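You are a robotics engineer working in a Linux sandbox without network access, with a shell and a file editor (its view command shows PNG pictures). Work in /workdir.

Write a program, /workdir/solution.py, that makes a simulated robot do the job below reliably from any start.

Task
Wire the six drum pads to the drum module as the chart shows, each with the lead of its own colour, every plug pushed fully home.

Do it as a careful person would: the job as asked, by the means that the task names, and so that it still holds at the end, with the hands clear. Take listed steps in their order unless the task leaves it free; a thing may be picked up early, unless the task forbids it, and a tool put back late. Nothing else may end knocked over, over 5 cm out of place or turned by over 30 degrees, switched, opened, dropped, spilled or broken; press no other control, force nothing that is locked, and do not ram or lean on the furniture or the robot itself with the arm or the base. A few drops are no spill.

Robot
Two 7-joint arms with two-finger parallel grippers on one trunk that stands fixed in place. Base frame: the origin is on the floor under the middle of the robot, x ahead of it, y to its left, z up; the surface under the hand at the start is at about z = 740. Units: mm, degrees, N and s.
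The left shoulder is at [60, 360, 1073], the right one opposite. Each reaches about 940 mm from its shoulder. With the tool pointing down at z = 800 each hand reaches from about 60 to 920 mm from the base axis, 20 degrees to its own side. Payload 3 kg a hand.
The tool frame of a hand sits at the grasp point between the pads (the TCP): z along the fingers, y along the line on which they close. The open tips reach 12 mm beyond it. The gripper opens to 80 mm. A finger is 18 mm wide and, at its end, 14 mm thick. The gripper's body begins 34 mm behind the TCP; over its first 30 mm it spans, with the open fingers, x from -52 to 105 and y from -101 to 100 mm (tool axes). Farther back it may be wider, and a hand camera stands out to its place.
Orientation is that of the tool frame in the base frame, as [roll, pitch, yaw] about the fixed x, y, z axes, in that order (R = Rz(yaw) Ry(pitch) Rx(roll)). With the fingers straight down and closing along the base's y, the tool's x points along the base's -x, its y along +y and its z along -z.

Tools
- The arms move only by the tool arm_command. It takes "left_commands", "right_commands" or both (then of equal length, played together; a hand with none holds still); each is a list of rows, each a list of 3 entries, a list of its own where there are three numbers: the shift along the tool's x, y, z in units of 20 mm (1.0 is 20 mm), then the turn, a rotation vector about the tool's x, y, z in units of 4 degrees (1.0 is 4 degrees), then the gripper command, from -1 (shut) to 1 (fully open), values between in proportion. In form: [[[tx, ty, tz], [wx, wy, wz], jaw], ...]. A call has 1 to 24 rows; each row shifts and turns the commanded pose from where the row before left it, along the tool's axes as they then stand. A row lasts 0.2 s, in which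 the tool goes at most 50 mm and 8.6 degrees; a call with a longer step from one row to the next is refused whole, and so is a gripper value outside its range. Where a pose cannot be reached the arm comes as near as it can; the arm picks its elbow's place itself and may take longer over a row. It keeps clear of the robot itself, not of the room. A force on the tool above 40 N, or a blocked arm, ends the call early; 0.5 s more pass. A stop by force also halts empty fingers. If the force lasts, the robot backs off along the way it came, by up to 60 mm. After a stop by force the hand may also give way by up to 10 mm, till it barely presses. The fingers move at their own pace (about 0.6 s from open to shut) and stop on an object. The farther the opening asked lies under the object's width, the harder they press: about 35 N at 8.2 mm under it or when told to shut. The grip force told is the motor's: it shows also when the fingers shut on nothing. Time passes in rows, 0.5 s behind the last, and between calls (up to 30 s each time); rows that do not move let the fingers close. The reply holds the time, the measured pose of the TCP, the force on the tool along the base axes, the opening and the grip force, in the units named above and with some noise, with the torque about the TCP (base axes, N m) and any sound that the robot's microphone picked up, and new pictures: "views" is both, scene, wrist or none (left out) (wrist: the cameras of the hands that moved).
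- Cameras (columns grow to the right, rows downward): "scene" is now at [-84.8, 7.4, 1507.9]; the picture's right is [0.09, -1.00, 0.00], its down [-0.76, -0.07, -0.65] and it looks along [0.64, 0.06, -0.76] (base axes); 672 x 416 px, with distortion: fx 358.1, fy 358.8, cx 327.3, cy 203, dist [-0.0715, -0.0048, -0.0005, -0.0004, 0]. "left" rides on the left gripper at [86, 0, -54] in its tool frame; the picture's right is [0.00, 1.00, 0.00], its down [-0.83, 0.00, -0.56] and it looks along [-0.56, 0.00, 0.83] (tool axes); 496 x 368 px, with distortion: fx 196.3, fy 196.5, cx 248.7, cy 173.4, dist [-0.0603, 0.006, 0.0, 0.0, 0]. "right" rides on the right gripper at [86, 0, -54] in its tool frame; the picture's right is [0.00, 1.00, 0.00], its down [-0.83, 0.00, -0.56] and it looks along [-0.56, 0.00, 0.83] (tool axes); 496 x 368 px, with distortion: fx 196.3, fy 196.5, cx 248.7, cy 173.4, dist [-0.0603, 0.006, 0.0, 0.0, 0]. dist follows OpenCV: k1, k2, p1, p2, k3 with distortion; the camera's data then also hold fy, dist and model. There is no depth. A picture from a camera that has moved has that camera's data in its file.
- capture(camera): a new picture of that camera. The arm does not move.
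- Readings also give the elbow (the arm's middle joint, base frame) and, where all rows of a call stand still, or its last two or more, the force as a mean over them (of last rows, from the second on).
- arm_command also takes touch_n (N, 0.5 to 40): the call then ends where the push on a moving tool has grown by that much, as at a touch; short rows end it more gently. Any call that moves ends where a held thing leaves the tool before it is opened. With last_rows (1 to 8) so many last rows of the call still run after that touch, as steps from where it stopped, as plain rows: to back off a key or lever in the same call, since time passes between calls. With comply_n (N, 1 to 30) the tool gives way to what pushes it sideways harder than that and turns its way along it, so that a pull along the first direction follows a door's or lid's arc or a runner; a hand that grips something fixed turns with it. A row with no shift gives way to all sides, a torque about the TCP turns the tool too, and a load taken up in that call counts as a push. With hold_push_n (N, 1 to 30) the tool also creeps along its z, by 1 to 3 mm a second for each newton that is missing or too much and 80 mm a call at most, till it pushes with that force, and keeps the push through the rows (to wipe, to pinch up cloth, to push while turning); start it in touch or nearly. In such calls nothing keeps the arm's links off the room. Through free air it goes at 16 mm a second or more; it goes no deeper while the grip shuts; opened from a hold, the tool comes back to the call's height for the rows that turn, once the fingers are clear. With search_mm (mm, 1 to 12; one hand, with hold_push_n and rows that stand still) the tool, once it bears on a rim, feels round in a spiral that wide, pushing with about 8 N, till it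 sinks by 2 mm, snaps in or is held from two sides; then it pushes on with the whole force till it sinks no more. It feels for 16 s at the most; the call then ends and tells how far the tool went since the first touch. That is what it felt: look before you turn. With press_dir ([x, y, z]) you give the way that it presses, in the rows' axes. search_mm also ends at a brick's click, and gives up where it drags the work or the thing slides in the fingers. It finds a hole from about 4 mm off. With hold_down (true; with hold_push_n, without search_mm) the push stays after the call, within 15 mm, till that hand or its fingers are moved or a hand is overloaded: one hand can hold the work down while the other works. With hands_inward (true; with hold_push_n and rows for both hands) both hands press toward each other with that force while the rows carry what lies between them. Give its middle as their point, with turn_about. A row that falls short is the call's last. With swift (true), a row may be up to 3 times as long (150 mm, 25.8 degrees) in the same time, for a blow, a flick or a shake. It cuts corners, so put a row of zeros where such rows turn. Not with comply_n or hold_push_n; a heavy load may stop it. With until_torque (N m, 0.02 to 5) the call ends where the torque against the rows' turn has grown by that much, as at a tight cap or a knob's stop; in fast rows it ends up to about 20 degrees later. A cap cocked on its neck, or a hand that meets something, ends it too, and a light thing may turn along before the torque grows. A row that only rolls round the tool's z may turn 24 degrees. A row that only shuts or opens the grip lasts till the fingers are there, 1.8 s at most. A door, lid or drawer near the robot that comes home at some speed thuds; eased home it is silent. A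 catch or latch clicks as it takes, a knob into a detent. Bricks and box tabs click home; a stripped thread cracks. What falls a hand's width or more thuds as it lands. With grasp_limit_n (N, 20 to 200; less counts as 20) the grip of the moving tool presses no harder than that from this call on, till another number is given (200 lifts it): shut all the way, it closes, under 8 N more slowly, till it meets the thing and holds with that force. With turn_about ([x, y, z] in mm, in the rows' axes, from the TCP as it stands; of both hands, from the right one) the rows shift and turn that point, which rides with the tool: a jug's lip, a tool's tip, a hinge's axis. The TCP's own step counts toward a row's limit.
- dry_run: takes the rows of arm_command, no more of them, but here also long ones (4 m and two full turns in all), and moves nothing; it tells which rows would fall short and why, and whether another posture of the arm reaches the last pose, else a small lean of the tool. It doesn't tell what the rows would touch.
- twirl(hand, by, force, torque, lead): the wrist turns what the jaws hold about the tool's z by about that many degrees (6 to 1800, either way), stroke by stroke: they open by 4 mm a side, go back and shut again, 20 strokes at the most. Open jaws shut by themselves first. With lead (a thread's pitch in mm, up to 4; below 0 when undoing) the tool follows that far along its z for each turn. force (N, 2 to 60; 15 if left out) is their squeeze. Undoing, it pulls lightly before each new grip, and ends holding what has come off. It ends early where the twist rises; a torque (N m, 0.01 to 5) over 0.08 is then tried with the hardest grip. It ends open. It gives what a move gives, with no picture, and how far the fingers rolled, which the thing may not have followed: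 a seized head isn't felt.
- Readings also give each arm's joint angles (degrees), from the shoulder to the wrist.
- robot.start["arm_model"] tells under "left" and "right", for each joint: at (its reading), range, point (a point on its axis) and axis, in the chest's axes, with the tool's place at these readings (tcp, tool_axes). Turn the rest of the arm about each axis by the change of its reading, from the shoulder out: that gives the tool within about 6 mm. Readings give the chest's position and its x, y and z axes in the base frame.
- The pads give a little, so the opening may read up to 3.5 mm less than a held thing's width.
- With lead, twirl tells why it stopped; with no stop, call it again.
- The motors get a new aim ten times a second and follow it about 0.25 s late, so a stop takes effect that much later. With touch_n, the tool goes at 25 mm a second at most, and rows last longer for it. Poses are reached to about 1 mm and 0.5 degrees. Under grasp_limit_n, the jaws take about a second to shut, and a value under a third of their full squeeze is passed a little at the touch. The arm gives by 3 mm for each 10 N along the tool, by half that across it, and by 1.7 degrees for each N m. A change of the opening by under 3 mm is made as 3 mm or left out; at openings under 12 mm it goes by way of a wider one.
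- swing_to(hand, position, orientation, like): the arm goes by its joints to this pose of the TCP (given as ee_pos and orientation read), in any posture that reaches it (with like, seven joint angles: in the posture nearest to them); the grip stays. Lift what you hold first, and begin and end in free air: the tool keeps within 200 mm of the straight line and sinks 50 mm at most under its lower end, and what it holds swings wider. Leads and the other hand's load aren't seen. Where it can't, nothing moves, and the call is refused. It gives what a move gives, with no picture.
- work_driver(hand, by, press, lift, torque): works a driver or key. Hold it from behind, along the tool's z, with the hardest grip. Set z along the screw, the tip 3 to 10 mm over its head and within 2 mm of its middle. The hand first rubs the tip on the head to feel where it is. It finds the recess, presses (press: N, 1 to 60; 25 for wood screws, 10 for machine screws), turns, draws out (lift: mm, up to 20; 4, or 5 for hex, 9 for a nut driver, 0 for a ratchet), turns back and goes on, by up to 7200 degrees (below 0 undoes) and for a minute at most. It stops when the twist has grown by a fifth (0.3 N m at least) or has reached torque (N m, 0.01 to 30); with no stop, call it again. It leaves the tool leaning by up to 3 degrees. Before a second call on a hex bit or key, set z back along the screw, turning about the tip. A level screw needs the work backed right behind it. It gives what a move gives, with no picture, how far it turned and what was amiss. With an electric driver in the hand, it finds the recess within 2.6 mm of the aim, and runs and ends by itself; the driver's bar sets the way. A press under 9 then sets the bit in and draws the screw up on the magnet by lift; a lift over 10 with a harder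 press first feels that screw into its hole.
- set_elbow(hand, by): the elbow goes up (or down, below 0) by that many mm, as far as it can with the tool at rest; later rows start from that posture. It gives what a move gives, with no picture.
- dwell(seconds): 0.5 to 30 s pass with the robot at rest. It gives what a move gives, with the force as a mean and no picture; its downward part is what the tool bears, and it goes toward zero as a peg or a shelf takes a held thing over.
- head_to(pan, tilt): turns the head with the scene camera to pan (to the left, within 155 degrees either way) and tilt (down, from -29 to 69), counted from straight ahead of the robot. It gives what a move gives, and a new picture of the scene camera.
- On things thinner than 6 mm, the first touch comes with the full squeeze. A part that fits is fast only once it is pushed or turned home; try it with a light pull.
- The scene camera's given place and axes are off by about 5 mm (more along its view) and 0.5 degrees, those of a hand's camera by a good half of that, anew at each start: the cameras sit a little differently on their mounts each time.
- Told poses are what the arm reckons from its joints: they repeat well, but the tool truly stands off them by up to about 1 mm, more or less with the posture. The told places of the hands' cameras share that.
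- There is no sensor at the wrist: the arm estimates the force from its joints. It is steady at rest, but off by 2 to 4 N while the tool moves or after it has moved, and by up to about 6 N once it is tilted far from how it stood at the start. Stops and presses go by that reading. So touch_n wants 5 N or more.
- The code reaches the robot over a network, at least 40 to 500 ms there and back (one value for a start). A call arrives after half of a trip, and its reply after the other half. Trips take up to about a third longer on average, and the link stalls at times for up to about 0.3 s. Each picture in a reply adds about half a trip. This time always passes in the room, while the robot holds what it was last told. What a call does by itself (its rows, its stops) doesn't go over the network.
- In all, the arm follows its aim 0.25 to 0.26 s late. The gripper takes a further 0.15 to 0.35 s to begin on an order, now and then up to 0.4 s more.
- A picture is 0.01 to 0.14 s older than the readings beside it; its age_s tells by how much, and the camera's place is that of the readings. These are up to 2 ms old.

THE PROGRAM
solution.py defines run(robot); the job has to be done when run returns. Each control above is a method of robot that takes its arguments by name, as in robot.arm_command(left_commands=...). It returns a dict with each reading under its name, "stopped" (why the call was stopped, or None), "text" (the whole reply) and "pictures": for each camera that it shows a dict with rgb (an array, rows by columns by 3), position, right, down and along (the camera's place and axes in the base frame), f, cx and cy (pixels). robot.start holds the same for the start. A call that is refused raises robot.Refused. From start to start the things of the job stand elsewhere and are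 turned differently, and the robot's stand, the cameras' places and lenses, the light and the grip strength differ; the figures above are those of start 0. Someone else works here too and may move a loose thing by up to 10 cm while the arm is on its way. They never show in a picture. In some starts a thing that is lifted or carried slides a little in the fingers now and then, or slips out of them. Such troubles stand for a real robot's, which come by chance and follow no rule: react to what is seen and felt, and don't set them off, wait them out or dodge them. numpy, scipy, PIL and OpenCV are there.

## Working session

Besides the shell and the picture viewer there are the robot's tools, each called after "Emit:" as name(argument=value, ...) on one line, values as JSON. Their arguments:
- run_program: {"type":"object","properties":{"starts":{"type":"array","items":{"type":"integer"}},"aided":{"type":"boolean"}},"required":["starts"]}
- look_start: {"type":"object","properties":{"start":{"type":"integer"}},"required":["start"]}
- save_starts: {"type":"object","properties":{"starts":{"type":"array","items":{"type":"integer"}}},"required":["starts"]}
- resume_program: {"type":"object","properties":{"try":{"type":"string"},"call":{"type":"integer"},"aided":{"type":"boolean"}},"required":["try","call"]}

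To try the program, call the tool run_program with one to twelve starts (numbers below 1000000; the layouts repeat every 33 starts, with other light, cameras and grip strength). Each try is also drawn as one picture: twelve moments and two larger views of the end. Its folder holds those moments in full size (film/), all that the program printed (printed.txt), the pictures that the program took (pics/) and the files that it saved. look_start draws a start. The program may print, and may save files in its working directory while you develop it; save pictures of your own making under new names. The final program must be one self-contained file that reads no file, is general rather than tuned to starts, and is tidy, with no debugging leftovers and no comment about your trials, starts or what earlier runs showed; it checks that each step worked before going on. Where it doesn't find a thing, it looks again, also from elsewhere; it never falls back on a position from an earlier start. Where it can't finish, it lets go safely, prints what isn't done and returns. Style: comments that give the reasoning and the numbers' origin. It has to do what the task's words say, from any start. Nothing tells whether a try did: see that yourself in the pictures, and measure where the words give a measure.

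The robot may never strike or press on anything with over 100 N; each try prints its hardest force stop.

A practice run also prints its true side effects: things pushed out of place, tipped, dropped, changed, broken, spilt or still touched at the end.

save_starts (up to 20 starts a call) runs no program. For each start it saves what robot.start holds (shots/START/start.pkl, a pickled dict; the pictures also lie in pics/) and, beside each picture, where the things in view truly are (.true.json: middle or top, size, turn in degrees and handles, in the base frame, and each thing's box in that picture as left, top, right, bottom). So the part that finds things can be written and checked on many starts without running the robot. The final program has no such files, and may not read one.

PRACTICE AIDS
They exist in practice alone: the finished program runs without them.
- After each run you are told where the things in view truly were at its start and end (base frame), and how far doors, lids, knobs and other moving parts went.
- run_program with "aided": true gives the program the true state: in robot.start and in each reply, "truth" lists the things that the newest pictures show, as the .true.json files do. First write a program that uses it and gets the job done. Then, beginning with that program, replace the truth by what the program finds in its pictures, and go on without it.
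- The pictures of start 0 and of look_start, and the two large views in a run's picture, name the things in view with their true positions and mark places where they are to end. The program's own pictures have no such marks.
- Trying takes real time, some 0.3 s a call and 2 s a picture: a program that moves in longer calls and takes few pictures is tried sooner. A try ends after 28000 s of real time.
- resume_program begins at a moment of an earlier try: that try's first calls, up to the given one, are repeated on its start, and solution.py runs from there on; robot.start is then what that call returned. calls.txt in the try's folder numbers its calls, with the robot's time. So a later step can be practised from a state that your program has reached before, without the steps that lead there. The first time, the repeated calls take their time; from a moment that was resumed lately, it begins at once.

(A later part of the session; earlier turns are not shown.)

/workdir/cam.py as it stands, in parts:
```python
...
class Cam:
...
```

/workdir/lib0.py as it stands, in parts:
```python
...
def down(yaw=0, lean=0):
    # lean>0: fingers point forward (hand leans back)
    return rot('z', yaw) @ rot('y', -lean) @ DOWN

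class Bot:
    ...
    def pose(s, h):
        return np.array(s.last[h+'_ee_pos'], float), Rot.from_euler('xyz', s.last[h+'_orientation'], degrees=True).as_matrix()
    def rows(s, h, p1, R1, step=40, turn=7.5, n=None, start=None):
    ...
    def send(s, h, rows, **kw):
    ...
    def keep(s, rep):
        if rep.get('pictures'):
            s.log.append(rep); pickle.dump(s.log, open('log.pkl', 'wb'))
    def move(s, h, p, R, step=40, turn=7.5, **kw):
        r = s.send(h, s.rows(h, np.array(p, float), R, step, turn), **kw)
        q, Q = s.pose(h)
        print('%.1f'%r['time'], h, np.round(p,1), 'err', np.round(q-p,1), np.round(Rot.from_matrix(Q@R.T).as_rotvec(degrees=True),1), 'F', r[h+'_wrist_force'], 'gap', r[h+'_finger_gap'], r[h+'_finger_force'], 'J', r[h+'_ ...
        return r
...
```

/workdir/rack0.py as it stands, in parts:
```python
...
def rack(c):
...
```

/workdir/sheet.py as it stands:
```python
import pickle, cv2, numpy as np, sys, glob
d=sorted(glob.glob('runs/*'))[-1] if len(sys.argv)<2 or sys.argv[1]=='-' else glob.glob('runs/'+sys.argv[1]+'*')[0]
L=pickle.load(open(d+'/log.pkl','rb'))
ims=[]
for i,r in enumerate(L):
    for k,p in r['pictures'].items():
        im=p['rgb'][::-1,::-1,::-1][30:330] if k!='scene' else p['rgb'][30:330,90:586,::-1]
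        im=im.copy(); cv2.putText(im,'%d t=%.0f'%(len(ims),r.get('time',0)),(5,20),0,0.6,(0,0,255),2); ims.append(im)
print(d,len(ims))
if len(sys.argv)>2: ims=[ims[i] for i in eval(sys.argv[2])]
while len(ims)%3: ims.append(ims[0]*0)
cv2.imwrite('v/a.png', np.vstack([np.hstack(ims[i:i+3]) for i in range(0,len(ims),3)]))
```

```bash
cd /workdir; python3 sheet.py; d=$(ls -d runs/* | tail -1); cut -c1-260 $d/printed.txt | grep -v '\[\] \[\]'
```

```text
runs/009_start0 4
35.0 right [566.  -86.  783.5] err [ 0.8 -0.9 -0.1] [-0.1  0.1  0.1] F [-0.2, -2.0, 0.0] gap 13.0 35.0 J [32.2, 31.8, -3.7, 124.9, -6.9, 16.7, 35.6]
35.8 right [566.  -86.  783.5] err [-0.5  0.6 -0.4] [-0.2  0.1  0.1] F [0.1, -1.7, -0.8] gap 13.0 35.3 J [32.4, 31.7, -3.8, 125.0, -7.0, 16.6, 35.8]
    {'name': 'yellow plug', 'centre': [577.0, -85.0, 776.0], 'yaw': 77.0, 'tilt': 91, 'foot_top_z': [768.0, 784.0]}
    {'name': 'yellow plug', 'centre': [401.0, -24.0, 747.0], 'yaw': 132.0, 'tilt': 90, 'foot_top_z': [740.0, 754.0]}
[2, 0, 0] [567.8, -85.4, 784.1] [-179.9, 7.9, -179.9] [-0.9, -2.0, -0.7] [0.19, -0.26, -0.04] 13.0 35.0
[2, 0, 0] [569.6, -85.2, 783.9] [-179.8, 7.9, -179.9] [-1.8, -1.5, -0.8] [0.08, -0.36, -0.12] 13.0 35.3
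[2, 0, 0] [572.1, -85.4, 783.8] [-179.8, 7.9, -179.9] [-3.6, -0.9, -0.3] [0.15, -0.48, -0.21] 13.0 34.8
[2, 0, 0] [573.7, -85.3, 783.9] [-179.9, 7.9, -179.9] [-3.0, -1.4, -0.5] [0.16, -0.47, -0.31] 13.0 35.0
[2, 0, 0] [575.3, -85.5, 783.5] [-179.8, 7.7, -179.9] [-3.4, -0.8, -3.0] [-0.01, -0.31, -0.29] 13.0 34.9
[2, 0, 0] [578.2, -85.4, 784.0] [-179.8, 7.9, -179.9] [-1.8, 0.8, -0.4] [-0.2, -0.26, -0.28] 13.0 35.4
[2, 0, 0] [579.6, -85.1, 783.8] [-179.8, 7.9, -179.9] [-2.0, 1.2, -0.9] [-0.24, -0.29, -0.21] 13.0 34.8
[2, 0, 0] [581.4, -85.4, 783.9] [-179.8, 7.8, -179.9] [-3.3, 0.4, -0.5] [-0.34, -0.28, -0.22] 13.0 35.4
[2, 0, 0] [582.8, -85.2, 783.6] [-179.8, 7.8, -180.0] [-6.0, 0.3, -0.1] [-0.31, -0.32, -0.17] 13.0 35.0
[2, 0, 0] [585.0, -85.1, 784.2] [-179.8, 7.6, -180.0] [-4.6, -0.3, -1.5] [-0.27, -0.3, -0.09] 13.0 34.9
[2, 0, 0] [586.7, -85.3, 784.0] [-179.8, 7.6, -180.0] [-4.0, 0.0, -1.5] [-0.24, -0.24, -0.07] 13.0 35.6
[2, 0, 0] [588.7, -85.5, 784.0] [-179.8, 7.6, -179.9] [-4.9, 1.1, -2.0] [-0.39, -0.31, 0.0] 13.0 35.1
[2, 0, 0] [589.6, -85.5, 784.1] [-179.8, 7.6, -180.0] [-8.2, 0.0, -0.4] [-0.33, -0.28, -0.02] 13.0 34.8
[2, 0, 0] [590.0, -85.5, 783.8] [-179.8, 7.6, -179.8] [-10.6, 1.8, 0.2] [-0.28, -0.33, 0.01] 13.0 35.0
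[2, 0, 0] [591.1, -85.4, 784.0] [-179.7, 7.5, -179.8] [-13.8, 0.6, 1.5] [-0.18, -0.27, -0.09] 13.0 34.7
[2, 0, 0] [595.4, -85.2, 783.8] [-179.7, 7.6, -179.9] [-9.6, 0.0, 1.1] [-0.16, -0.18, -0.13] 13.0 34.9
[2, 0, 0] [596.9, -85.7, 784.1] [-179.8, 7.6, -179.8] [-9.8, 1.2, 0.5] [0.04, -0.18, -0.08] 13.0 34.8
[2, 0, 0] [599.1, -85.5, 783.9] [-179.8, 7.6, -179.8] [-9.4, -0.2, 0.3] [0.25, -0.15, -0.21] 13.0 35.3
[2, 0, 0] [600.7, -85.6, 784.1] [-179.8, 7.5, -179.8] [-9.5, -0.3, 0.1] [0.28, -0.22, -0.29] 13.0 34.4
    ['heard: snap'] ['heard']
[2, 0, 0] [601.3, -85.3, 783.9] [-179.7, 7.5, -179.8] [-11.6, -0.6, 1.3] [0.24, -0.19, -0.27] 13.0 34.8
[2, 0, 0] [601.3, -85.3, 783.9] [-180.0, 7.5, 179.9] [-20.0, -2.2, 3.4] [0.26, -0.22, -0.23] 13.0 34.7
[2, 0, 0] [601.4, -85.2, 783.8] [-180.0, 7.4, 179.9] [-22.5, -3.5, 4.2] [0.28, -0.17, -0.25] 13.0 35.7
    {'name': 'yellow plug', 'centre': [613.0, -85.0, 776.0], 'yaw': 91.0, 'tilt': 90, 'foot_top_z': [768.0, 784.0]}
    {'name': 'yellow plug', 'centre': [401.0, -24.0, 747.0], 'yaw': -166.0, 'tilt': 90, 'foot_top_z': [740.0, 755.0]}
[1, 0, 0] [601.5, -85.2, 783.8] [-179.9, 7.2, 179.9] [-25.0, -3.8, 3.1] [0.25, -0.16, -0.26] 13.0 35.3
[1, 0, 0] [602.2, -85.4, 783.7] [-179.9, 7.0, 179.9] [-27.3, -5.5, 3.6] [0.26, 0.01, -0.31] 13.0 35.1
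[1, 0, 0] [603.3, -85.2, 783.8] [-179.9, 7.0, 179.8] [-27.7, -5.6, 3.4] [0.23, -0.02, -0.35] 13.0 35.1
    {'name': 'yellow plug', 'centre': [613.0, -85.0, 776.0], 'yaw': 84.0, 'tilt': 90, 'foot_top_z': [768.0, 784.0]}
    {'name': 'yellow plug', 'centre': [401.0, -24.0, 747.0], 'yaw': -166.0, 'tilt': 90, 'foot_top_z': [740.0, 755.0]}
[-1.5, 0, 0] [603.3, -85.2, 783.8] [-179.9, 7.0, 179.8] [-25.0, -4.9, 2.8] [0.22, 0.01, -0.36] 13.0 34.8
[-1.5, 0, 0] [603.3, -85.3, 783.8] [-180.0, 7.1, 179.8] [-19.0, -3.7, 1.0] [0.26, 0.04, -0.31] 13.0 35.1
[-1.5, 0, 0] [603.2, -85.3, 783.8] [-180.0, 7.2, 179.8] [-16.1, -2.9, 0.1] [0.26, 0.04, -0.29] 13.0 34.4
[-1.5, 0, 0] [603.2, -85.3, 783.7] [179.9, 7.3, 179.9] [-10.4, -1.3, -1.5] [0.25, 0.01, -0.26] 13.0 35.3
[-1.5, 0, 0] [603.2, -85.4, 783.7] [179.8, 7.4, 179.9] [-7.3, -0.6, -2.4] [0.27, 0.02, -0.25] 13.0 35.4
[-1.5, 0, 0] [603.2, -85.4, 783.7] [179.9, 7.4, 179.9] [-5.3, -1.7, -2.9] [0.27, -0.06, -0.3] 13.0 35.5
[-1.5, 0, 0] [603.1, -85.4, 783.9] [179.8, 7.6, 179.9] [-0.1, -0.5, -5.2] [0.25, -0.04, -0.26] 13.0 35.4
[-1.5, 0, 0] [603.2, -85.6, 784.1] [179.8, 7.7, 179.9] [2.5, 0.0, -4.8] [0.19, -0.1, -0.24] 13.0 34.8
[-1.5, 0, 0] [603.1, -85.6, 784.4] [179.7, 7.9, 179.9] [7.1, 1.3, -5.7] [0.18, -0.19, -0.19] 13.0 35.3
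[-1.5, 0, 0] [602.9, -85.7, 784.6] [179.6, 8.1, 179.9] [9.4, 2.3, -6.3] [0.15, -0.21, -0.19] 13.0 35.5
    {'name': 'yellow plug', 'centre': [613.0, -85.0, 776.0], 'yaw': 103.0, 'tilt': 89, 'foot_top_z': [768.0, 785.0]}
    {'name': 'yellow plug', 'centre': [401.0, -24.0, 747.0], 'yaw': -166.0, 'tilt': 90, 'foot_top_z': [740.0, 755.0]}
```

View /workdir/v/a.png

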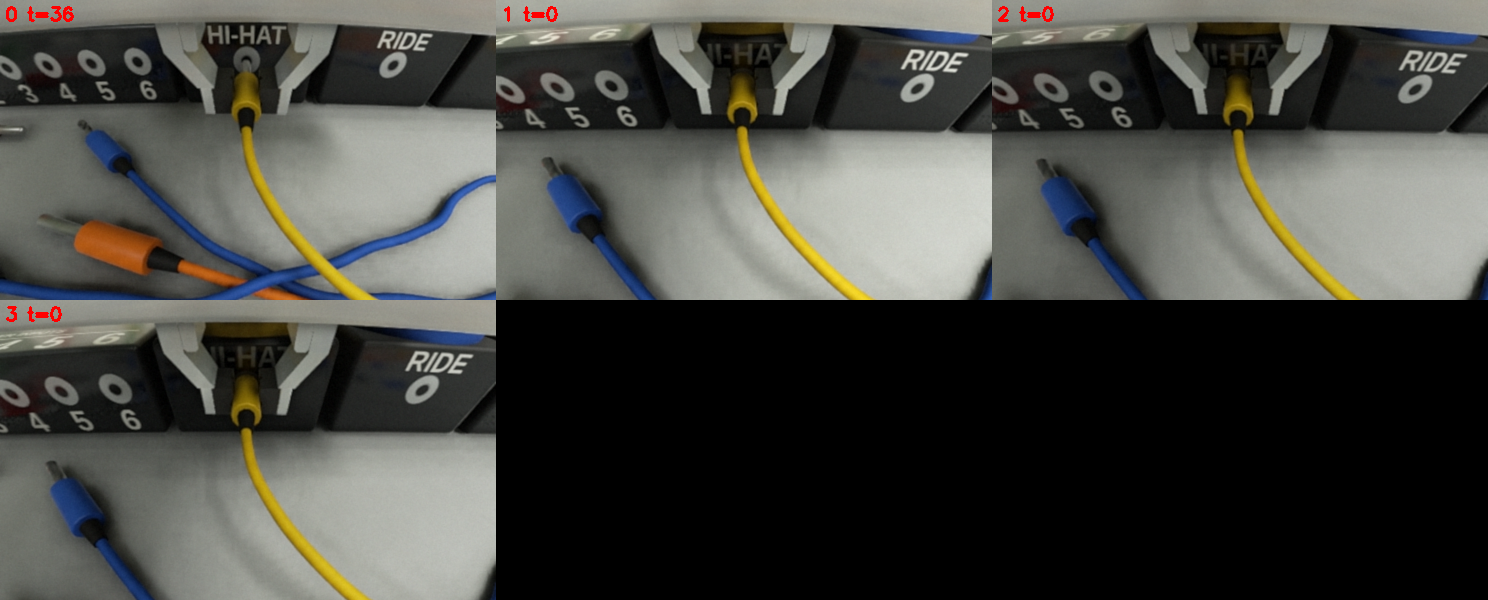

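```bash
cd /workdir; cat > ex5.py <<'EOF'
def extra(r):
    return [l for l in r['text'].split('\n') if not l.startswith(('left','right_','chest','head','time','right joints'))]
def rel(b,h,d,n=1,still=3,**kw):
    R=b.pose(h)[1]
    r=b.send(h,[[(R.T@np.array(d,float)/n/20).tolist(),[0,0,0],b.jaw[h]]]*n+[[[0,0,0],[0,0,0],b.jaw[h]]]*still,**kw)
    print('  %.1f'%r['time'],d,r[h+'_ee_pos'],r[h+'_orientation'],r[h+'_wrist_force'],r[h+'_finger_gap'],extra(r))
    return r
def tr(b):
    r=b.r.capture(camera='right'); t=[t for t in r['truth'] if t['name']=='yellow plug' and t['centre'][2]>760]
    print('   plug',[(q['centre'],q['tilt']) for q in t],'tcp',b.pose('right')[0])
    return t[0]['centre']
def run(robot):
    b = Bot(robot); h='right'; b.jaw[h]=-1
    R=down(0,8)
    for mode,dy,dz in [('plain',1.5,0),('plain',0,1.5),('comply',2.5,0),('comply',0,-2.5),('search',0,0),('search',3,0),('search',0,3.5),('plain',2.5,0)]:
        print('==',mode,dy,dz)
        b.move(h,[556,-85.4+dy,783.8+dz],R,step=5)
        b.move(h,[566,-85.4+dy,783.8+dz],R,step=3)
        if mode=='search':
            r=rel(b,h,[0,0,0],1,hold_push_n=18,search_mm=5,press_dir=(R.T@[1,0,0]).tolist())
        else:
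            kw={'comply_n':4} if mode=='comply' else {}
            for d in [9,9,9,8,6]:
                r=rel(b,h,[d,0,0],d//2,2,**kw)
                if r[h+'_wrist_force'][0]<-20: break
        tr(b)
        rel(b,h,[-20,0,0],8); rel(b,h,[-25,0,0],5)
        tr(b)
EOF
cat lib0.py ex5.py > solution.py
```

```text
(no output)
```

Emit:
resume_program(try="runs/007_start0", call=20, aided=true)

```text
start 0: the program ran to its end; ended at 154 s after 75 calls; force stops 0; side effects: yellow lead a is still touched; picture: runs/010_start0/film.png
truly, at the start (base frame, mm): red lead middle [564.0, 294.0, 743.0]; red plug middle [537.0, 114.0, 747.0], turned 158.0 degrees; red plug middle [579.0, 113.0, 747.0], turned 171.0 degrees; white lead middle [395.0, 317.0, 743.0]; white plug middle [374.0, 136.0, 747.0], turned 7.0 degrees; white plug middle [416.0, 136.0, 747.0], turned 175.0 degrees; green lead middle [500.0, 415.0, 743.0]; green plug middle [451.0, 250.0, 747.0], turned -24.0 degrees; green plug middle [489.0, 232.0, 747.0], turned 151.0 degrees; yellow lead middle [406.0, -218.0, 744.0]; yellow plug middle [358.0, -43.0, 747.0], turned 174.0 degrees; yellow plug middle [404.0, -36.0, 747.0], turned 14.0 degrees; blue lead middle [525.0, -238.0, 743.0]; blue plug middle [545.0, -58.0, 747.0], turned -6.0 degrees; blue plug middle [586.0, -67.0, 747.0], turned 164.0 degrees; orange lead middle [450.0, -203.0, 743.0]
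truly, at the end (base frame, mm): red lead middle [564.0, 294.0, 743.0]; red plug middle [537.0, 114.0, 747.0], turned 158.0 degrees; red plug middle [579.0, 113.0, 747.0], turned 171.0 degrees; white lead middle [395.0, 317.0, 743.0]; white plug middle [374.0, 136.0, 747.0], turned 7.0 degrees; white plug middle [416.0, 136.0, 747.0], turned 175.0 degrees; green lead middle [500.0, 415.0, 743.0]; green plug middle [451.0, 250.0, 747.0], turned -24.0 degrees; green plug middle [489.0, 232.0, 747.0], turned 151.0 degrees; yellow lead middle [443.0, -181.0, 748.0]; yellow plug middle [566.0, -82.0, 776.0], turned 81.0 degrees; yellow plug middle [398.0, -15.0, 747.0], turned 32.0 degrees; blue lead middle [498.0, -139.0, 744.0]; blue plug middle [561.0, 7.0, 747.0], turned -37.0 degrees; blue plug middle [484.0, 48.0, 747.0], turned 6.0 degrees; orange lead middle [455.0, -202.0, 744.0]
 touch: [30.2, -3.5, 0.7]', 'heard: snap', 'stopped in row 4 (right hand): it sank and bears again, or is held from two sides; the commanded pose is now the measured one']
   plug [([613.0, -85.0, 776.0], 89)] tcp [602.7 -85.2 784.6]
  123.9 [-20, 0, 0] [582.8, -85.3, 784.4] [-179.4, 7.0, 179.9] [-0.7, 1.2, 0.3] 13.3 ['heard: pop']
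  126.1 [-25, 0, 0] [557.7, -84.8, 784.3] [-179.4, 7.0, 179.8] [1.2, -0.5, -1.8] 13.3 []
   plug [([568.0, -85.0, 776.0], 89)] tcp [557.7 -84.8 784.3]
== search 0 3.5
126.9 right [556.  -85.4 787.3] err [-0.2 -0.1 -0.3] [ 0.  -0.  -0.2] F [1.6, -0.3, -1.2] gap 13.3 35.0 J [33.4, 30.3, -4.3, 127.0, -6.9, 15.9, 36.6]
128.3 right [566.  -85.4 787.3] err [-0.2 -0.2  0.4] [0.  0.  0.3] F [-0.3, 1.0, -1.6] gap 13.3 35.3 J [32.4, 31.1, -3.8, 125.2, -6.7, 16.8, 35.3]
STOP stopped in row 4 (right hand): it sank and bears again, or is held from two sides; the commanded pose is now the measured one
  134.2 [0, 0, 0] [602.7, -85.5, 784.4] [-179.4, 6.3, 179.9] [-0.2, 0.0, -2.2] 13.3 ['the right tool went since the first touch: [28.8, 0.4, -1.0]', 'heard: snap', 'stopped in row 4 (right hand): it sank and bears again, or is held from two sides; the commanded pose is now the measured one']
   plug [([613.0, -85.0, 776.0], 89)] tcp [602.7 -85.5 784.4]
  137.1 [-20, 0, 0] [583.0, -85.3, 784.8] [-179.4, 6.3, -180.0] [1.3, 1.3, -0.9] 13.3 ['heard: pop']
  139.3 [-25, 0, 0] [557.6, -85.1, 784.3] [-179.4, 6.3, 179.9] [1.4, 0.6, -1.0] 13.3 []
   plug [([568.0, -85.0, 776.0], 89)] tcp [557.6 -85.1 784.3]
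== plain 2.5 0
140.2 right [556.  -82.9 783.8] err [ 0.3 -0.3  0.6] [ 0.1  0.2 -0.1] F [1.9, 0.4, -1.4] gap 13.3 35.1 J [33.1, 30.8, -3.8, 126.5, -6.6, 16.0, 36.4]
141.6 right [566.  -82.9 783.8] err [ 0.1  0.7 -0.3] [ 0.1 -0.2 -0.1] F [0.3, 0.0, -0.2] gap 13.3 34.6 J [32.9, 31.9, -4.0, 124.8, -6.7, 16.3, 36.1]
  143.3 [9, 0, 0] [573.6, -83.4, 782.6] [-180.0, 8.0, 179.8] [-5.4, -0.4, 1.8] 13.3 []
  145.1 [9, 0, 0] [582.8, -84.3, 783.0] [-179.8, 8.0, 179.6] [-4.1, -5.3, 2.5] 13.3 []
  146.9 [9, 0, 0] [590.2, -84.8, 783.1] [-179.7, 7.8, 179.7] [-9.9, -6.9, 3.7] 13.3 []
  148.7 [8, 0, 0] [592.1, -85.0, 782.8] [-179.5, 7.1, 179.8] [-26.7, -9.0, 7.0] 13.3 []
   plug [([601.0, -85.0, 775.0], 91)] tcp [592.1 -85.  782.8]
  151.5 [-20, 0, 0] [581.7, -84.5, 782.7] [-179.9, 8.1, 179.6] [2.9, -3.5, -2.0] 13.3 []
  153.8 [-25, 0, 0] [556.4, -82.7, 783.1] [-179.9, 8.1, -179.9] [1.2, -0.9, -1.2] 13.3 []
   plug [([566.0, -82.0, 776.0], 91)] tcp [556.4 -82.7 783.1]
```

```bash
cd /workdir; d=$(ls -d runs/* | tail -1); cut -c1-330 $d/printed.txt | sed 's/ J \[.*//'
```

```text
== plain 1.5 0
34.8 right [556.  -83.9 783.8] err [ 0.8 -0.7 -0.2] [-0.2  0.1  0.1] F [1.1, -2.6, -1.3] gap 13.0 35.0
36.1 right [566.  -83.9 783.8] err [0.  0.2 0.1] [0.3 0.2 0. ] F [0.6, -0.2, -1.6] gap 13.0 35.2
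  37.9 [9, 0, 0] [573.6, -84.8, 783.5] [179.8, 7.7, 179.8] [-3.1, -1.0, -1.7] 13.0 []
  39.7 [9, 0, 0] [582.2, -84.9, 783.7] [179.8, 7.6, 179.7] [-4.3, -3.1, -1.1] 13.0 []
  41.5 [9, 0, 0] [589.8, -84.9, 783.3] [179.9, 7.6, 179.6] [-10.0, -5.0, 0.5] 13.0 []
  43.2 [8, 0, 0] [595.5, -85.2, 783.1] [-180.0, 7.3, 179.7] [-15.6, -4.6, 2.2] 13.3 []
  44.8 [6, 0, 0] [602.1, -85.1, 783.2] [-180.0, 7.4, 179.7] [-13.5, -3.5, 2.1] 13.3 ['heard: snap']
   plug [([613.0, -85.0, 776.0], 91)] tcp [602.1 -85.1 783.2]
  47.6 [-20, 0, 0] [588.7, -85.0, 783.5] [179.8, 8.1, 179.4] [3.6, -2.9, -0.1] 13.3 []
  49.8 [-25, 0, 0] [562.2, -83.6, 783.6] [179.8, 8.0, 179.8] [0.4, 0.5, -0.6] 13.3 ['heard: pop']
   plug [([573.0, -84.0, 776.0], 91)] tcp [562.2 -83.6 783.6]
== plain 0 1.5
50.9 right [556.  -85.4 785.3] err [0. 0. 0.] [ 0.2 -0.  -0.2] F [0.5, 0.4, 0.0] gap 13.3 35.2
52.3 right [566.  -85.4 785.3] err [-0.3 -0.1 -0.1] [-0.3 -0.   0.4] F [-0.4, 0.0, -0.4] gap 13.3 34.7
  54.1 [9, 0, 0] [573.1, -85.8, 784.9] [-179.7, 7.8, -179.7] [-3.3, 0.4, -2.0] 13.3 []
  55.9 [9, 0, 0] [582.6, -85.4, 785.3] [-179.7, 8.0, -179.7] [-3.7, 1.0, -1.7] 13.3 []
  57.6 [9, 0, 0] [589.4, -85.5, 784.7] [-179.6, 7.8, -179.7] [-8.3, -0.7, 1.5] 13.3 []
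  59.4 [8, 0, 0] [597.4, -85.6, 784.6] [-179.6, 7.8, -179.7] [-9.7, -0.6, -0.1] 13.3 []
  61.0 [6, 0, 0] [602.2, -85.5, 784.1] [-179.6, 7.7, -179.7] [-12.6, -1.3, 1.5] 13.3 ['heard: snap']
   plug [([613.0, -85.0, 776.0], 89)] tcp [602.2 -85.5 784.1]
  63.8 [-20, 0, 0] [588.1, -85.9, 784.6] [-179.8, 7.9, -179.7] [5.9, -1.0, -4.2] 13.3 []
  66.0 [-25, 0, 0] [561.6, -85.5, 785.3] [-179.8, 7.9, -179.7] [-0.2, -0.2, -1.5] 13.3 ['heard: pop']
   plug [([572.0, -85.0, 777.0], 88)] tcp [561.6 -85.5 785.3]
== comply 2.5 0
67.1 right [556.  -82.9 783.8] err [-0.3  0.5 -0.2] [-0.2 -0.   0.3] F [0.2, -0.7, 0.0] gap 13.3 35.0
68.5 right [566.  -82.9 783.8] err [ 0.1 -0.2 -0.2] [ 0.3  0.1 -0.3] F [-0.3, 0.6, -0.2] gap 13.3 34.9
  70.3 [9, 0, 0] [573.5, -83.8, 784.8] [179.8, 8.4, 179.6] [-2.8, -1.5, 0.2] 13.3 []
  72.0 [9, 0, 0] [581.5, -84.7, 785.0] [179.9, 8.3, 179.3] [-4.6, -3.2, 1.4] 13.3 []
  73.8 [9, 0, 0] [589.5, -84.7, 784.6] [180.0, 8.2, 179.4] [-7.5, -4.4, 1.6] 13.3 []
  75.6 [8, 0, 0] [592.3, -84.8, 784.0] [180.0, 7.9, 179.5] [-9.8, -3.1, 0.0] 13.3 []
  77.2 [6, 0, 0] [596.7, -85.0, 783.8] [180.0, 7.8, 179.5] [-6.6, -0.8, -3.3] 13.3 []
   plug [([607.0, -85.0, 776.0], 90)] tcp [596.7 -85.  783.8]
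  80.0 [-20, 0, 0] [579.1, -84.6, 785.9] [179.9, 8.4, 179.4] [2.7, -1.5, 1.8] 13.3 []
  82.2 [-25, 0, 0] [554.3, -84.7, 785.3] [179.9, 8.2, 179.6] [2.6, 1.4, 1.1] 13.3 []
   plug [([566.0, -85.0, 777.0], 88)] tcp [554.3 -84.7 785.3]
== comply 0 -2.5
83.1 right [556.  -85.4 781.3] err [-0.5  0.2 -0.5] [ 0.1  0.1 -0.1] F [1.7, 1.8, 0.8] gap 13.3 34.8
84.4 right [566.  -85.4 781.3] err [0.4 0.5 0.6] [0.1 0.1 0. ] F [-2.0, -0.5, -0.2] gap 13.3 35.4
  86.2 [9, 0, 0] [571.7, -84.8, 781.2] [-180.0, 7.7, 180.0] [-7.3, 0.3, 0.1] 13.3 []
  88.0 [9, 0, 0] [576.9, -85.7, 783.8] [-179.9, 8.0, -180.0] [-1.3, 1.6, -2.3] 13.3 []
  89.8 [9, 0, 0] [583.1, -85.7, 784.0] [-179.9, 8.0, -180.0] [-4.4, 0.4, -0.5] 13.3 []
  91.5 [8, 0, 0] [590.2, -85.6, 784.1] [-179.8, 8.0, -180.0] [-8.2, 1.2, 1.2] 13.3 []
  93.1 [6, 0, 0] [595.0, -85.4, 783.7] [-179.8, 7.8, -179.9] [-4.5, 2.5, -1.1] 13.3 []
   plug [([606.0, -85.0, 776.0], 91)] tcp [595.  -85.4 783.7]
  96.0 [-20, 0, 0] [576.5, -86.1, 783.7] [-179.9, 8.0, -179.9] [1.6, 2.9, 0.3] 13.3 []
  98.2 [-25, 0, 0] [551.8, -85.9, 784.1] [-179.9, 8.0, -180.0] [1.1, -0.5, -0.7] 13.3 []
   plug [([562.0, -86.0, 776.0], 90)] tcp [551.8 -85.9 784.1]
== search 0 0
99.1 right [556.  -85.4 783.8] err [-0.7  0.8  0. ] [-0.1 -0.  -0. ] F [0.4, -1.7, -1.5] gap 13.3 35.3
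100.4 right [566.  -85.4 783.8] err [-0.6 -0.4 -0.5] [-0.1 -0.  -0. ] F [-0.2, -0.2, 0.6] gap 13.3 34.4
STOP stopped in row 4 (right hand): it sank and bears again, or is held from two sides; the commanded pose is now the measured one
  106.0 [0, 0, 0] [602.4, -85.5, 784.0] [-179.8, 7.0, 180.0] [-2.3, 1.4, -0.4] 13.3 ['the right tool went since the first touch: [18.8, 0.2, 0.3]', 'heard: snap', 'stopped in row 4 (right hand): it sank and bears again, or is held from two sides; the commanded pose is now the measured one']
   plug [([613.0, -85.0, 776.0], 90)] tcp [602.4 -85.5 784. ]
  108.9 [-20, 0, 0] [582.4, -85.4, 783.9] [-179.8, 7.0, 180.0] [-0.7, -0.9, 0.2] 13.3 ['heard: pop']
  111.1 [-25, 0, 0] [557.5, -85.6, 783.7] [-179.8, 7.0, 180.0] [1.0, 2.0, -0.9] 13.3 []
   plug [([568.0, -85.0, 776.0], 90)] tcp [557.5 -85.6 783.7]
== search 3 0
112.0 right [556.  -82.4 783.8] err [ 0.4 -0.2 -0.2] [-0.1 -0.  -0. ] F [2.0, 2.6, -0.1] gap 13.3 34.6
113.3 right [566.  -82.4 783.8] err [-0.3  1.1  0.9] [-0.1  0.  -0.1] F [0.0, 3.2, -1.7] gap 13.3 35.3
STOP stopped in row 4 (right hand): it sank and bears again, or is held from two sides; the commanded pose is now the measured one
  121.0 [0, 0, 0] [602.7, -85.2, 784.6] [-179.4, 7.1, 179.9] [-0.8, -2.1, -1.2] 13.3 ['the right tool went since the first touch: [30.2, -3.5, 0.7]', 'heard: snap', 'stopped in row 4 (right hand): it sank and bears again, or is held from two sides; the commanded pose is now the measured one']
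   plug [([613.0, -85.0, 776.0], 89)] tcp [602.7 -85.2 784.6]
  123.9 [-20, 0, 0] [582.8, -85.3, 784.4] [-179.4, 7.0, 179.9] [-0.7, 1.2, 0.3] 13.3 ['heard: pop']
  126.1 [-25, 0, 0] [557.7, -84.8, 784.3] [-179.4, 7.0, 179.8] [1.2, -0.5, -1.8] 13.3 []
   plug [([568.0, -85.0, 776.0], 89)] tcp [557.7 -84.8 784.3]
== search 0 3.5
126.9 right [556.  -85.4 787.3] err [-0.2 -0.1 -0.3] [ 0.  -0.  -0.2] F [1.6, -0.3, -1.2] gap 13.3 35.0
128.3 right [566.  -85.4 787.3] err [-0.2 -0.2  0.4] [0.  0.  0.3] F [-0.3, 1.0, -1.6] gap 13.3 35.3
STOP stopped in row 4 (right hand): it sank and bears again, or is held from two sides; the commanded pose is now the measured one
  134.2 [0, 0, 0] [602.7, -85.5, 784.4] [-179.4, 6.3, 179.9] [-0.2, 0.0, -2.2] 13.3 ['the right tool went since the first touch: [28.8, 0.4, -1.0]', 'heard: snap', 'stopped in row 4 (right hand): it sank and bears again, or is held from two sides; the commanded pose is now the measured one']
   plug [([613.0, -85.0, 776.0], 89)] tcp [602.7 -85.5 784.4]
  137.1 [-20, 0, 0] [583.0, -85.3, 784.8] [-179.4, 6.3, -180.0] [1.3, 1.3, -0.9] 13.3 ['heard: pop']
  139.3 [-25, 0, 0] [557.6, -85.1, 784.3] [-179.4, 6.3, 179.9] [1.4, 0.6, -1.0] 13.3 []
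   plug [([568.0, -85.0, 776.0], 89)] tcp [557.6 -85.1 784.3]
== plain 2.5 0
140.2 right [556.  -82.9 783.8] err [ 0.3 -0.3  0.6] [ 0.1  0.2 -0.1] F [1.9, 0.4, -1.4] gap 13.3 35.1
141.6 right [566.  -82.9 783.8] err [ 0.1  0.7 -0.3] [ 0.1 -0.2 -0.1] F [0.3, 0.0, -0.2] gap 13.3 34.6
  143.3 [9, 0, 0] [573.6, -83.4, 782.6] [-180.0, 8.0, 179.8] [-5.4, -0.4, 1.8] 13.3 []
  145.1 [9, 0, 0] [582.8, -84.3, 783.0] [-179.8, 8.0, 179.6] [-4.1, -5.3, 2.5] 13.3 []
  146.9 [9, 0, 0] [590.2, -84.8, 783.1] [-179.7, 7.8, 179.7] [-9.9, -6.9, 3.7] 13.3 []
  148.7 [8, 0, 0] [592.1, -85.0, 782.8] [-179.5, 7.1, 179.8] [-26.7, -9.0, 7.0] 13.3 []
   plug [([601.0, -85.0, 775.0], 91)] tcp [592.1 -85.  782.8]
  151.5 [-20, 0, 0] [581.7, -84.5, 782.7] [-179.9, 8.1, 179.6] [2.9, -3.5, -2.0] 13.3 []
  153.8 [-25, 0, 0] [556.4, -82.7, 783.1] [-179.9, 8.1, -179.9] [1.2, -0.9, -1.2] 13.3 []
   plug [([566.0, -82.0, 776.0], 91)] tcp [556.4 -82.7 783.1]
```

```bash
cd /workdir; cat > ex6.py <<'EOF'
def run(robot):
    b = Bot(robot)
    def both(pl,pr):
        a=b.rows('left',np.array(pl,float),down(),45); c=b.rows('right',np.array(pr,float),down(),45)
        n=max(len(a),len(c)); a=b.rows('left',np.array(pl,float),down(),n=n); c=b.rows('right',np.array(pr,float),down(),n=n)
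        b.last=robot.arm_command(left_commands=a,right_commands=c,views='scene'); b.keep(b.last)
    both([420,520,1050],[420,-520,1050])
    s,x,y,a=rack(Cam(b.last['pictures']['scene'])); print(s,x,y,a)
    x-=5
    for h,sg in [('left',1),('right',-1)]:
        b.move(h,[x-110,y+sg*130,960],down(0,-20),step=48,turn=8.4,views='wrist')
        b.move(h,[x-70,y+sg*130,870],down(0,12),step=48,turn=8.4,views='wrist')
        b.move(h,[x-50,y+sg*70,835],down(-sg*40,12),step=48,turn=8.4,views='wrist')
        b.move(h,[x-40,y+sg*30,830],down(sg*35,12),step=48,turn=8.4,views='wrist')
        b.move(h,[x-40,y+sg*260,830],down(0,12),step=48,turn=8.4,views='wrist')
        b.move(h,[x-190,y+sg*80,840],down(-sg*90,0),step=48,turn=8.4,views='wrist')
        b.move(h,[420,sg*520,1050],down(),step=48,turn=8.4)
EOF
(cat lib0.py; sed -n '2,$p' cam.py; sed -n '3,/^if __name__/p' rack0.py | sed '$d'; cat ex6.py) > solution.py
```

```text
(no output)
```

Emit:
run_program(starts=[0,5,7,12,13,20,24,25,29,30,32,15], aided=true)

```text
start 0: the program ran to its end; ended at 39 s after 15 calls; force stops 0; side effects: none; picture: runs/011_start0/film.png
truly, at the start (base frame, mm): red lead middle [564.0, 294.0, 743.0]; red plug middle [537.0, 114.0, 747.0], turned 158.0 degrees; red plug middle [579.0, 113.0, 747.0], turned 171.0 degrees; white lead middle [395.0, 317.0, 743.0]; white plug middle [374.0, 136.0, 747.0], turned 7.0 degrees; white plug middle [416.0, 136.0, 747.0], turned 175.0 degrees; green lead middle [500.0, 415.0, 743.0]; green plug middle [451.0, 250.0, 747.0], turned -24.0 degrees; green plug middle [489.0, 232.0, 747.0], turned 151.0 degrees; yellow lead middle [406.0, -218.0, 744.0]; yellow plug middle [358.0, -43.0, 747.0], turned 174.0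 degrees; yellow plug middle [404.0, -36.0, 747.0], turned 14.0 degrees; blue lead middle [525.0, -238.0, 743.0]; blue plug middle [545.0, -58.0, 747.0], turned -6.0 degrees; blue plug middle [586.0, -67.0, 747.0], turned 164.0 degrees; orange lead middle [450.0, -203.0, 743.0]
truly, at the end (base frame, mm): red lead middle [564.0, 294.0, 743.0]; red plug middle [537.0, 114.0, 747.0], turned 158.0 degrees; red plug middle [579.0, 113.0, 747.0], turned 171.0 degrees; white lead middle [395.0, 317.0, 743.0]; white plug middle [374.0, 136.0, 747.0], turned 7.0 degrees; white plug middle [416.0, 136.0, 747.0], turned 175.0 degrees; green lead middle [500.0, 415.0, 743.0]; green plug middle [451.0, 250.0, 747.0], turned -24.0 degrees; green plug middle [489.0, 232.0, 747.0], turned 151.0 degrees; yellow lead middle [406.0, -218.0, 744.0]; yellow plug middle [358.0, -43.0, 747.0], turned 174.0 degrees; yellow plug middle [404.0, -36.0, 747.0], turned 14.0 degrees; blue lead middle [525.0, -238.0, 743.0]; blue plug middle [545.0, -58.0, 747.0], turned -6.0 degrees; blue plug middle [586.0, -67.0, 747.0], turned 164.0 degrees; orange lead middle [450.0, -203.0, 743.0]
3.9548254 628.0 96.0 0.0
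6.4 left [513. 226. 960.] err [ 0.3  1.3 -0.4] [0.3 0.  0.4] F [-0.7, -2.0, -2.3] gap 80.0 0.1 J [6.9, 6.3, 7.8, 125.5, 4.3, 67.7, 12.9]
8.6 left [553. 226. 870.] err [ 0.4 -1.  -0.8] [-0.3  0.1 -0.5] F [-1.7, -0.3, 1.4] gap 80.0 0.0 J [10.6, 11.7, 3.6, 142.6, -13.2, 14.4, 26.1]
10.2 left [573. 166. 835.] err [ 0.  -0.9  0.2] [-0.   0.  -0.3] F [-1.0, 0.7, -0.6] gap 80.0 0.1 J [-1.7, 22.6, 19.9, 134.7, -11.4, 13.2, -13.4]
12.6 left [583. 126. 830.] err [0.3 0.5 0.1] [0.  0.1 0.8] F [-0.9, -0.9, -1.1] gap 80.0 0.1 J [40.6, 26.0, -15.2, 126.0, -10.1, 23.8, 72.1]
15.0 left [583. 356. 830.] err [ 2.1 -1.1  0.1] [ 0.4 -0.2 -0.2] F [-1.3, -0.8, 0.6] gap 80.0 0.1 J [-3.4, 19.4, 2.9, 139.9, -7.3, 8.5, 6.1]
18.5 left [433. 176. 840.] err [-0.2  1.2  1. ] [-0.3 -0.1 -0.2] F [-0.8, -1.9, -0.2] gap 80.0 0.1 J [-10.3, 7.4, 34.0, 153.4, -11.2, 20.6, -56.1]
21.5 left [ 420  520 1050] err [-0.5  1.   0. ] [-0.1  0.2  0.2] F [-1.2, -3.1, -0.5] gap 80.0 0.1 J [-42.7, -26.8, 17.7, 147.9, 9.3, 58.3, -31.5]
25.0 right [513. -34. 960.] err [-0.2 -0.6  0.3] [0.1 0.2 0.1] F [2.1, -1.7, -1.8] gap 80.0 0.0 J [28.5, 18.3, 4.1, 108.9, 10.1, 70.3, 27.7]
27.2 right [553. -34. 870.] err [ 0.2  0.9 -0.9] [-0.1  0.  -0.3] F [-0.6, 0.0, 0.7] gap 80.0 0.0 J [40.2, 21.7, -6.3, 125.5, -11.5, 23.5, 45.0]
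28.8 right [573.  26. 835.] err [-0.3 -0.2  1.2] [0.  0.1 0.2] F [0.0, 0.4, 0.8] gap 80.0 0.0 J [26.4, 32.1, 10.0, 115.4, -11.1, 21.4, 4.1]
31.2 right [583.  66. 830.] err [ 0.3  0.  -0.3] [ 0.1  0.  -0.4] F [1.6, 1.1, 0.4] gap 80.0 0.0 J [54.7, 40.2, -15.2, 100.1, -3.1, 38.3, 81.0]
32.8 right [ 583. -164.  830.] err [0.8 0.9 0.1] [ 0.  -0.3  0.8] F [2.5, 2.2, 1.0] gap 80.0 0.1 J [26.7, 23.1, -6.1, 132.7, -8.2, 13.0, 28.4]
35.6 right [433.  16. 840.] err [1.1 0.5 0.2] [-0.4  0.1 -0.3] F [-0.4, 0.3, -1.5] gap 80.0 0.1 J [21.2, 21.6, 22.7, 130.6, -16.6, 30.7, -32.8]
38.9 right [ 420 -520 1050] err [ 0.2 -1.2 -3.3] [0.4 0.  0. ] F [0.4, 1.8, 0.7] gap 80.0 0.1 J [-20.2, -25.2, -3.9, 148.2, -1.5, 57.2, -22.9]

start 5: the program ran to its end; ended at 38 s after 15 calls; force stops 0; side effects: none; picture: runs/011_start5/film.png
truly, at the start (base frame, mm): red lead middle [621.0, 355.0, 743.0]; red plug middle [604.0, 175.0, 747.0], turned 161.0 degrees; red plug middle [646.0, 176.0, 747.0], turned 175.0 degrees; white lead middle [416.0, 443.0, 743.0]; white plug middle [396.0, 263.0, 747.0], turned 6.0 degrees; white plug middle [438.0, 263.0, 747.0], turned 176.0 degrees; green lead middle [496.0, 342.0, 743.0]; green plug middle [463.0, 163.0, 747.0], turned 2.0 degrees; green plug middle [505.0, 160.0, 747.0], turned 172.0 degrees; yellow lead middle [463.0, -108.0, 743.0]; yellow plug middle [419.0, 67.0, 747.0], turned -178.0 degrees; yellow plug middle [460.0, 73.0, 747.0], turned -179.0 degrees; blue lead middle [643.0, -217.0, 743.0]; blue plug middle [609.0, -40.0, 747.0], turned -166.0 degrees; blue plug middle [642.0, -37.0, 747.0], turned -179.0 degrees; orange lead middle [560.0, -106.0, 743.0]
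truly, at the end (base frame, mm): red lead middle [621.0, 355.0, 743.0]; red plug middle [604.0, 175.0, 747.0], turned 161.0 degrees; red plug middle [646.0, 176.0, 747.0], turned 175.0 degrees; white lead middle [416.0, 443.0, 743.0]; white plug middle [396.0, 263.0, 747.0], turned 6.0 degrees; white plug middle [438.0, 263.0, 747.0], turned 176.0 degrees; green lead middle [496.0, 342.0, 743.0]; green plug middle [463.0, 163.0, 747.0], turned 2.0 degrees; green plug middle [505.0, 160.0, 747.0], turned 172.0 degrees; yellow lead middle [463.0, -108.0, 743.0]; yellow plug middle [419.0, 67.0, 747.0], turned -178.0 degrees; yellow plug middle [460.0, 73.0, 747.0], turned -179.0 degrees; blue lead middle [643.0, -217.0, 743.0]; blue plug middle [609.0, -40.0, 747.0], turned -166.0 degrees; blue plug middle [642.0, -37.0, 747.0], turned -179.0 degrees; orange lead middle [560.0, -106.0, 743.0]
3.9072409 674.0 136.0 0.0
6.4 left [559. 266. 960.] err [ 0.1 -0.4  0. ] [-0.   0.1  0.1] F [-0.5, -0.8, 0.5] gap 80.1 0.0 J [7.0, 11.9, 2.7, 117.6, 2.9, 70.3, 8.4]
7.9 left [599. 266. 870.] err [0.1 0.3 1. ] [ 0.1  0.1 -0.1] F [0.2, -0.3, -0.3] gap 80.1 0.1 J [9.8, 15.7, -0.3, 136.1, -6.7, 16.6, 15.7]
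9.5 left [619. 206. 835.] err [ 0.2  0.1 -0.2] [-0.1 -0.3 -0.4] F [-0.7, -0.6, -0.1] gap 80.1 0.0 J [-3.2, 25.8, 16.9, 128.4, -5.4, 16.0, -23.9]
12.0 left [629. 166. 830.] err [ 0.5  0.  -0.1] [0.1 0.5 0.6] F [-0.3, -0.2, -0.5] gap 80.1 0.1 J [38.1, 29.8, -17.9, 120.5, -3.1, 25.1, 61.2]
13.7 left [629. 396. 830.] err [ 0.7  0.4 -0.5] [-0.2 -0.4 -0.4] F [-1.2, -0.5, 0.2] gap 80.1 0.0 J [-7.0, 24.3, 3.1, 131.0, 0.0, 12.4, -4.9]
16.5 left [479. 216. 840.] err [ 0.4 -0.5  0.1] [0.2 0.2 0.1] F [1.9, 0.3, -1.3] gap 80.1 0.2 J [-10.7, 10.9, 27.6, 147.7, -13.1, 23.4, -61.4]
19.5 left [ 420  520 1050] err [-0.5  0.9 -0.3] [-0.4 -0.4  0.2] F [0.0, -0.3, -1.7] gap 80.1 0.1 J [-37.7, -26.4, 12.8, 148.2, 7.3, 57.7, -29.8]
22.6 right [559.   6. 960.] err [-0.3  0.1  0.3] [-0.3  0.  -0.1] F [-0.3, -0.1, 1.3] gap 80.1 0.1 J [28.6, 28.5, 5.5, 93.3, 8.5, 75.4, 30.6]
24.8 right [599.   6. 870.] err [-0.4 -1.1 -0.9] [0.5 0.1 0.1] F [-0.8, -0.5, -0.3] gap 80.1 0.0 J [37.7, 29.2, -3.2, 112.6, -10.1, 28.6, 43.5]
26.6 right [619.  66. 835.] err [0.5 0.6 0.1] [-0.4 -0.1 -0.2] F [-1.7, 0.2, -0.3] gap 80.1 0.0 J [27.6, 40.6, 10.3, 100.1, -12.7, 28.5, 5.4]
29.1 right [629. 106. 830.] err [-0.5 -0.3  0.3] [ 0.4  0.1 -0.1] F [-2.5, -0.3, -1.1] gap 80.1 0.0 J [50.6, 49.5, -11.9, 82.2, -3.3, 46.3, 80.3]
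30.8 right [ 629. -124.  830.] err [1.2 1.  1.3] [-0.  -0.   0.8] F [1.1, -0.2, -1.5] gap 80.1 0.1 J [26.1, 29.5, -3.5, 120.3, -8.4, 19.4, 30.0]
33.7 right [479.  56. 840.] err [ 2.   0.5 -0.9] [-0.5  0.  -0.4] F [0.9, -1.0, -0.8] gap 80.1 0.1 J [22.0, 29.8, 22.8, 117.2, -19.3, 36.9, -31.9]
37.7 right [ 420 -520 1050] err [-0.3 -1.4 -2.9] [ 0.1  0.1 -0.1] F [-1.5, -2.0, 0.4] gap 80.1 0.2 J [-20.4, -25.3, -3.6, 148.2, -1.8, 57.3, -22.6]

start 7: the program ran to its end; ended at 37 s after 15 calls; force stops 0; side effects: none; picture: runs/011_start7/film.png
truly, at the start (base frame, mm): red lead middle [500.0, 234.0, 743.0]; red plug middle [478.0, 54.0, 747.0], turned 160.0 degrees; red plug middle [520.0, 54.0, 747.0], turned 173.0 degrees; white lead middle [359.0, 235.0, 743.0]; white plug middle [307.0, 61.0, 747.0], turned -4.0 degrees; white plug middle [348.0, 54.0, 747.0], turned 166.0 degrees; green lead middle [430.0, 195.0, 743.0]; green plug middle [404.0, 15.0, 747.0], turned 4.0 degrees; green plug middle [446.0, 13.0, 747.0], turned 174.0 degrees; yellow lead middle [376.0, -284.0, 743.0]; yellow plug middle [312.0, -114.0, 747.0], turned -172.0 degrees; yellow plug middle [353.0, -104.0, 747.0], turned -172.0 degrees; blue lead middle [527.0, -227.0, 743.0]; blue plug middle [488.0, -53.0, 747.0], turned 16.0 degrees; blue plug middle [530.0, -45.0, 747.0], turned -170.0 degrees; orange lead middle [463.0, -306.0, 743.0]
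truly, at the end (base frame, mm): red lead middle [500.0, 234.0, 743.0]; red plug middle [478.0, 54.0, 747.0], turned 160.0 degrees; red plug middle [520.0, 54.0, 747.0], turned 173.0 degrees; white lead middle [359.0, 235.0, 743.0]; white plug middle [307.0, 61.0, 747.0], turned -4.0 degrees; white plug middle [348.0, 54.0, 747.0], turned 166.0 degrees; green lead middle [430.0, 195.0, 743.0]; green plug middle [404.0, 15.0, 747.0], turned 4.0 degrees; green plug middle [446.0, 13.0, 747.0], turned 174.0 degrees; yellow lead middle [376.0, -284.0, 743.0]; yellow plug middle [312.0, -114.0, 747.0], turned -172.0 degrees; yellow plug middle [353.0, -104.0, 747.0], turned -172.0 degrees; blue lead middle [527.0, -227.0, 743.0]; blue plug middle [488.0, -53.0, 747.0], turned 16.0 degrees; blue plug middle [530.0, -45.0, 747.0], turned -170.0 degrees; orange lead middle [463.0, -306.0, 743.0]
3.982427 556.0076152421805 -13.127379678135824 -1.0
6.1 left [441.  116.9 960. ] err [ 0.5 -0.4 -1. ] [0.2 0.  0. ] F [0.4, 0.2, -0.2] gap 79.9 0.1 J [16.1, 2.3, 13.0, 131.2, 9.9, 64.5, 23.6]
7.9 left [481.  116.9 870. ] err [0.4 0.9 0. ] [-0.1  0.1  0.2] F [1.4, 1.3, 0.6] gap 79.9 0.1 J [20.7, 8.8, 7.5, 146.0, -24.6, 16.2, 51.4]
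9.7 left [501.   56.9 835. ] err [-0.2  0.1 -0.1] [ 0.1  0.2 -0.2] F [-1.7, 2.3, 0.7] gap 79.9 0.0 J [10.7, 21.3, 20.0, 137.0, -23.5, 12.2, 11.1]
12.3 left [511.   16.9 830. ] err [ 0.7 -0.1 -0.7] [-0.1  0.   0.5] F [0.2, 1.9, 0.5] gap 79.9 0.0 J [44.8, 25.2, -6.4, 125.2, -19.0, 27.8, 91.3]
14.2 left [511.  246.9 830. ] err [ 0.7 -0.7  1. ] [-0.1 -0.4 -0.9] F [-1.4, 0.5, -0.3] gap 79.9 0.1 J [11.6, 13.4, -0.8, 150.1, -23.0, 4.8, 32.7]
17.2 left [361.   66.9 840. ] err [ 2.2 -0.8  0.5] [0.5 0.3 0.3] F [0.5, 1.2, -0.7] gap 79.9 0.0 J [4.9, 9.0, 36.5, 151.4, -14.6, 22.5, -35.1]
20.4 left [ 420  520 1050] err [-2.5  1.7 -2.6] [-0.4 -0.2  0.3] F [-1.9, 1.4, 0.3] gap 79.9 0.0 J [-37.1, -26.3, 12.1, 148.5, 6.9, 57.5, -29.6]
23.0 right [ 441.  -143.1  960. ] err [-0.3  0.   0.1] [-0.2 -0.1  0.2] F [-0.3, -1.8, 0.4] gap 79.9 0.1 J [13.6, 0.2, 12.9, 133.5, 9.4, 64.7, 21.0]
24.6 right [ 481.  -143.1  870. ] err [-0.   0.  -0.1] [ 0.3  0.2 -0.2] F [0.1, 1.2, 0.7] gap 79.9 0.0 J [16.4, 7.3, 8.8, 148.4, -23.7, 14.8, 47.8]
26.4 right [501.  -83.1 835. ] err [ 0.4  0.2 -0.2] [-0.1 -0.3  0.4] F [-1.4, -0.4, 0.7] gap 79.9 0.0 J [7.3, 19.9, 20.5, 139.9, -23.8, 10.4, 8.6]
29.1 right [511.  -43.1 830. ] err [-0.4 -1.1 -0.4] [ 0.1  0.1 -0.5] F [1.0, 0.0, 1.5] gap 79.9 0.0 J [43.0, 23.1, -7.0, 128.9, -20.1, 25.9, 90.2]
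30.9 right [ 511.  -273.1  830. ] err [0.2 0.8 0.9] [-0.2 -0.   0.4] F [0.1, 0.9, 0.8] gap 79.9 0.2 J [7.5, 12.7, 0.1, 151.1, -21.7, 4.6, 28.8]
34.0 right [361.  -93.1 840. ] err [ 1.9  0.1 -0.1] [-0.1  0.  -0.2] F [0.0, -1.4, 0.7] gap 79.9 0.1 J [-0.2, 6.5, 39.1, 155.2, -12.3, 20.2, -39.6]
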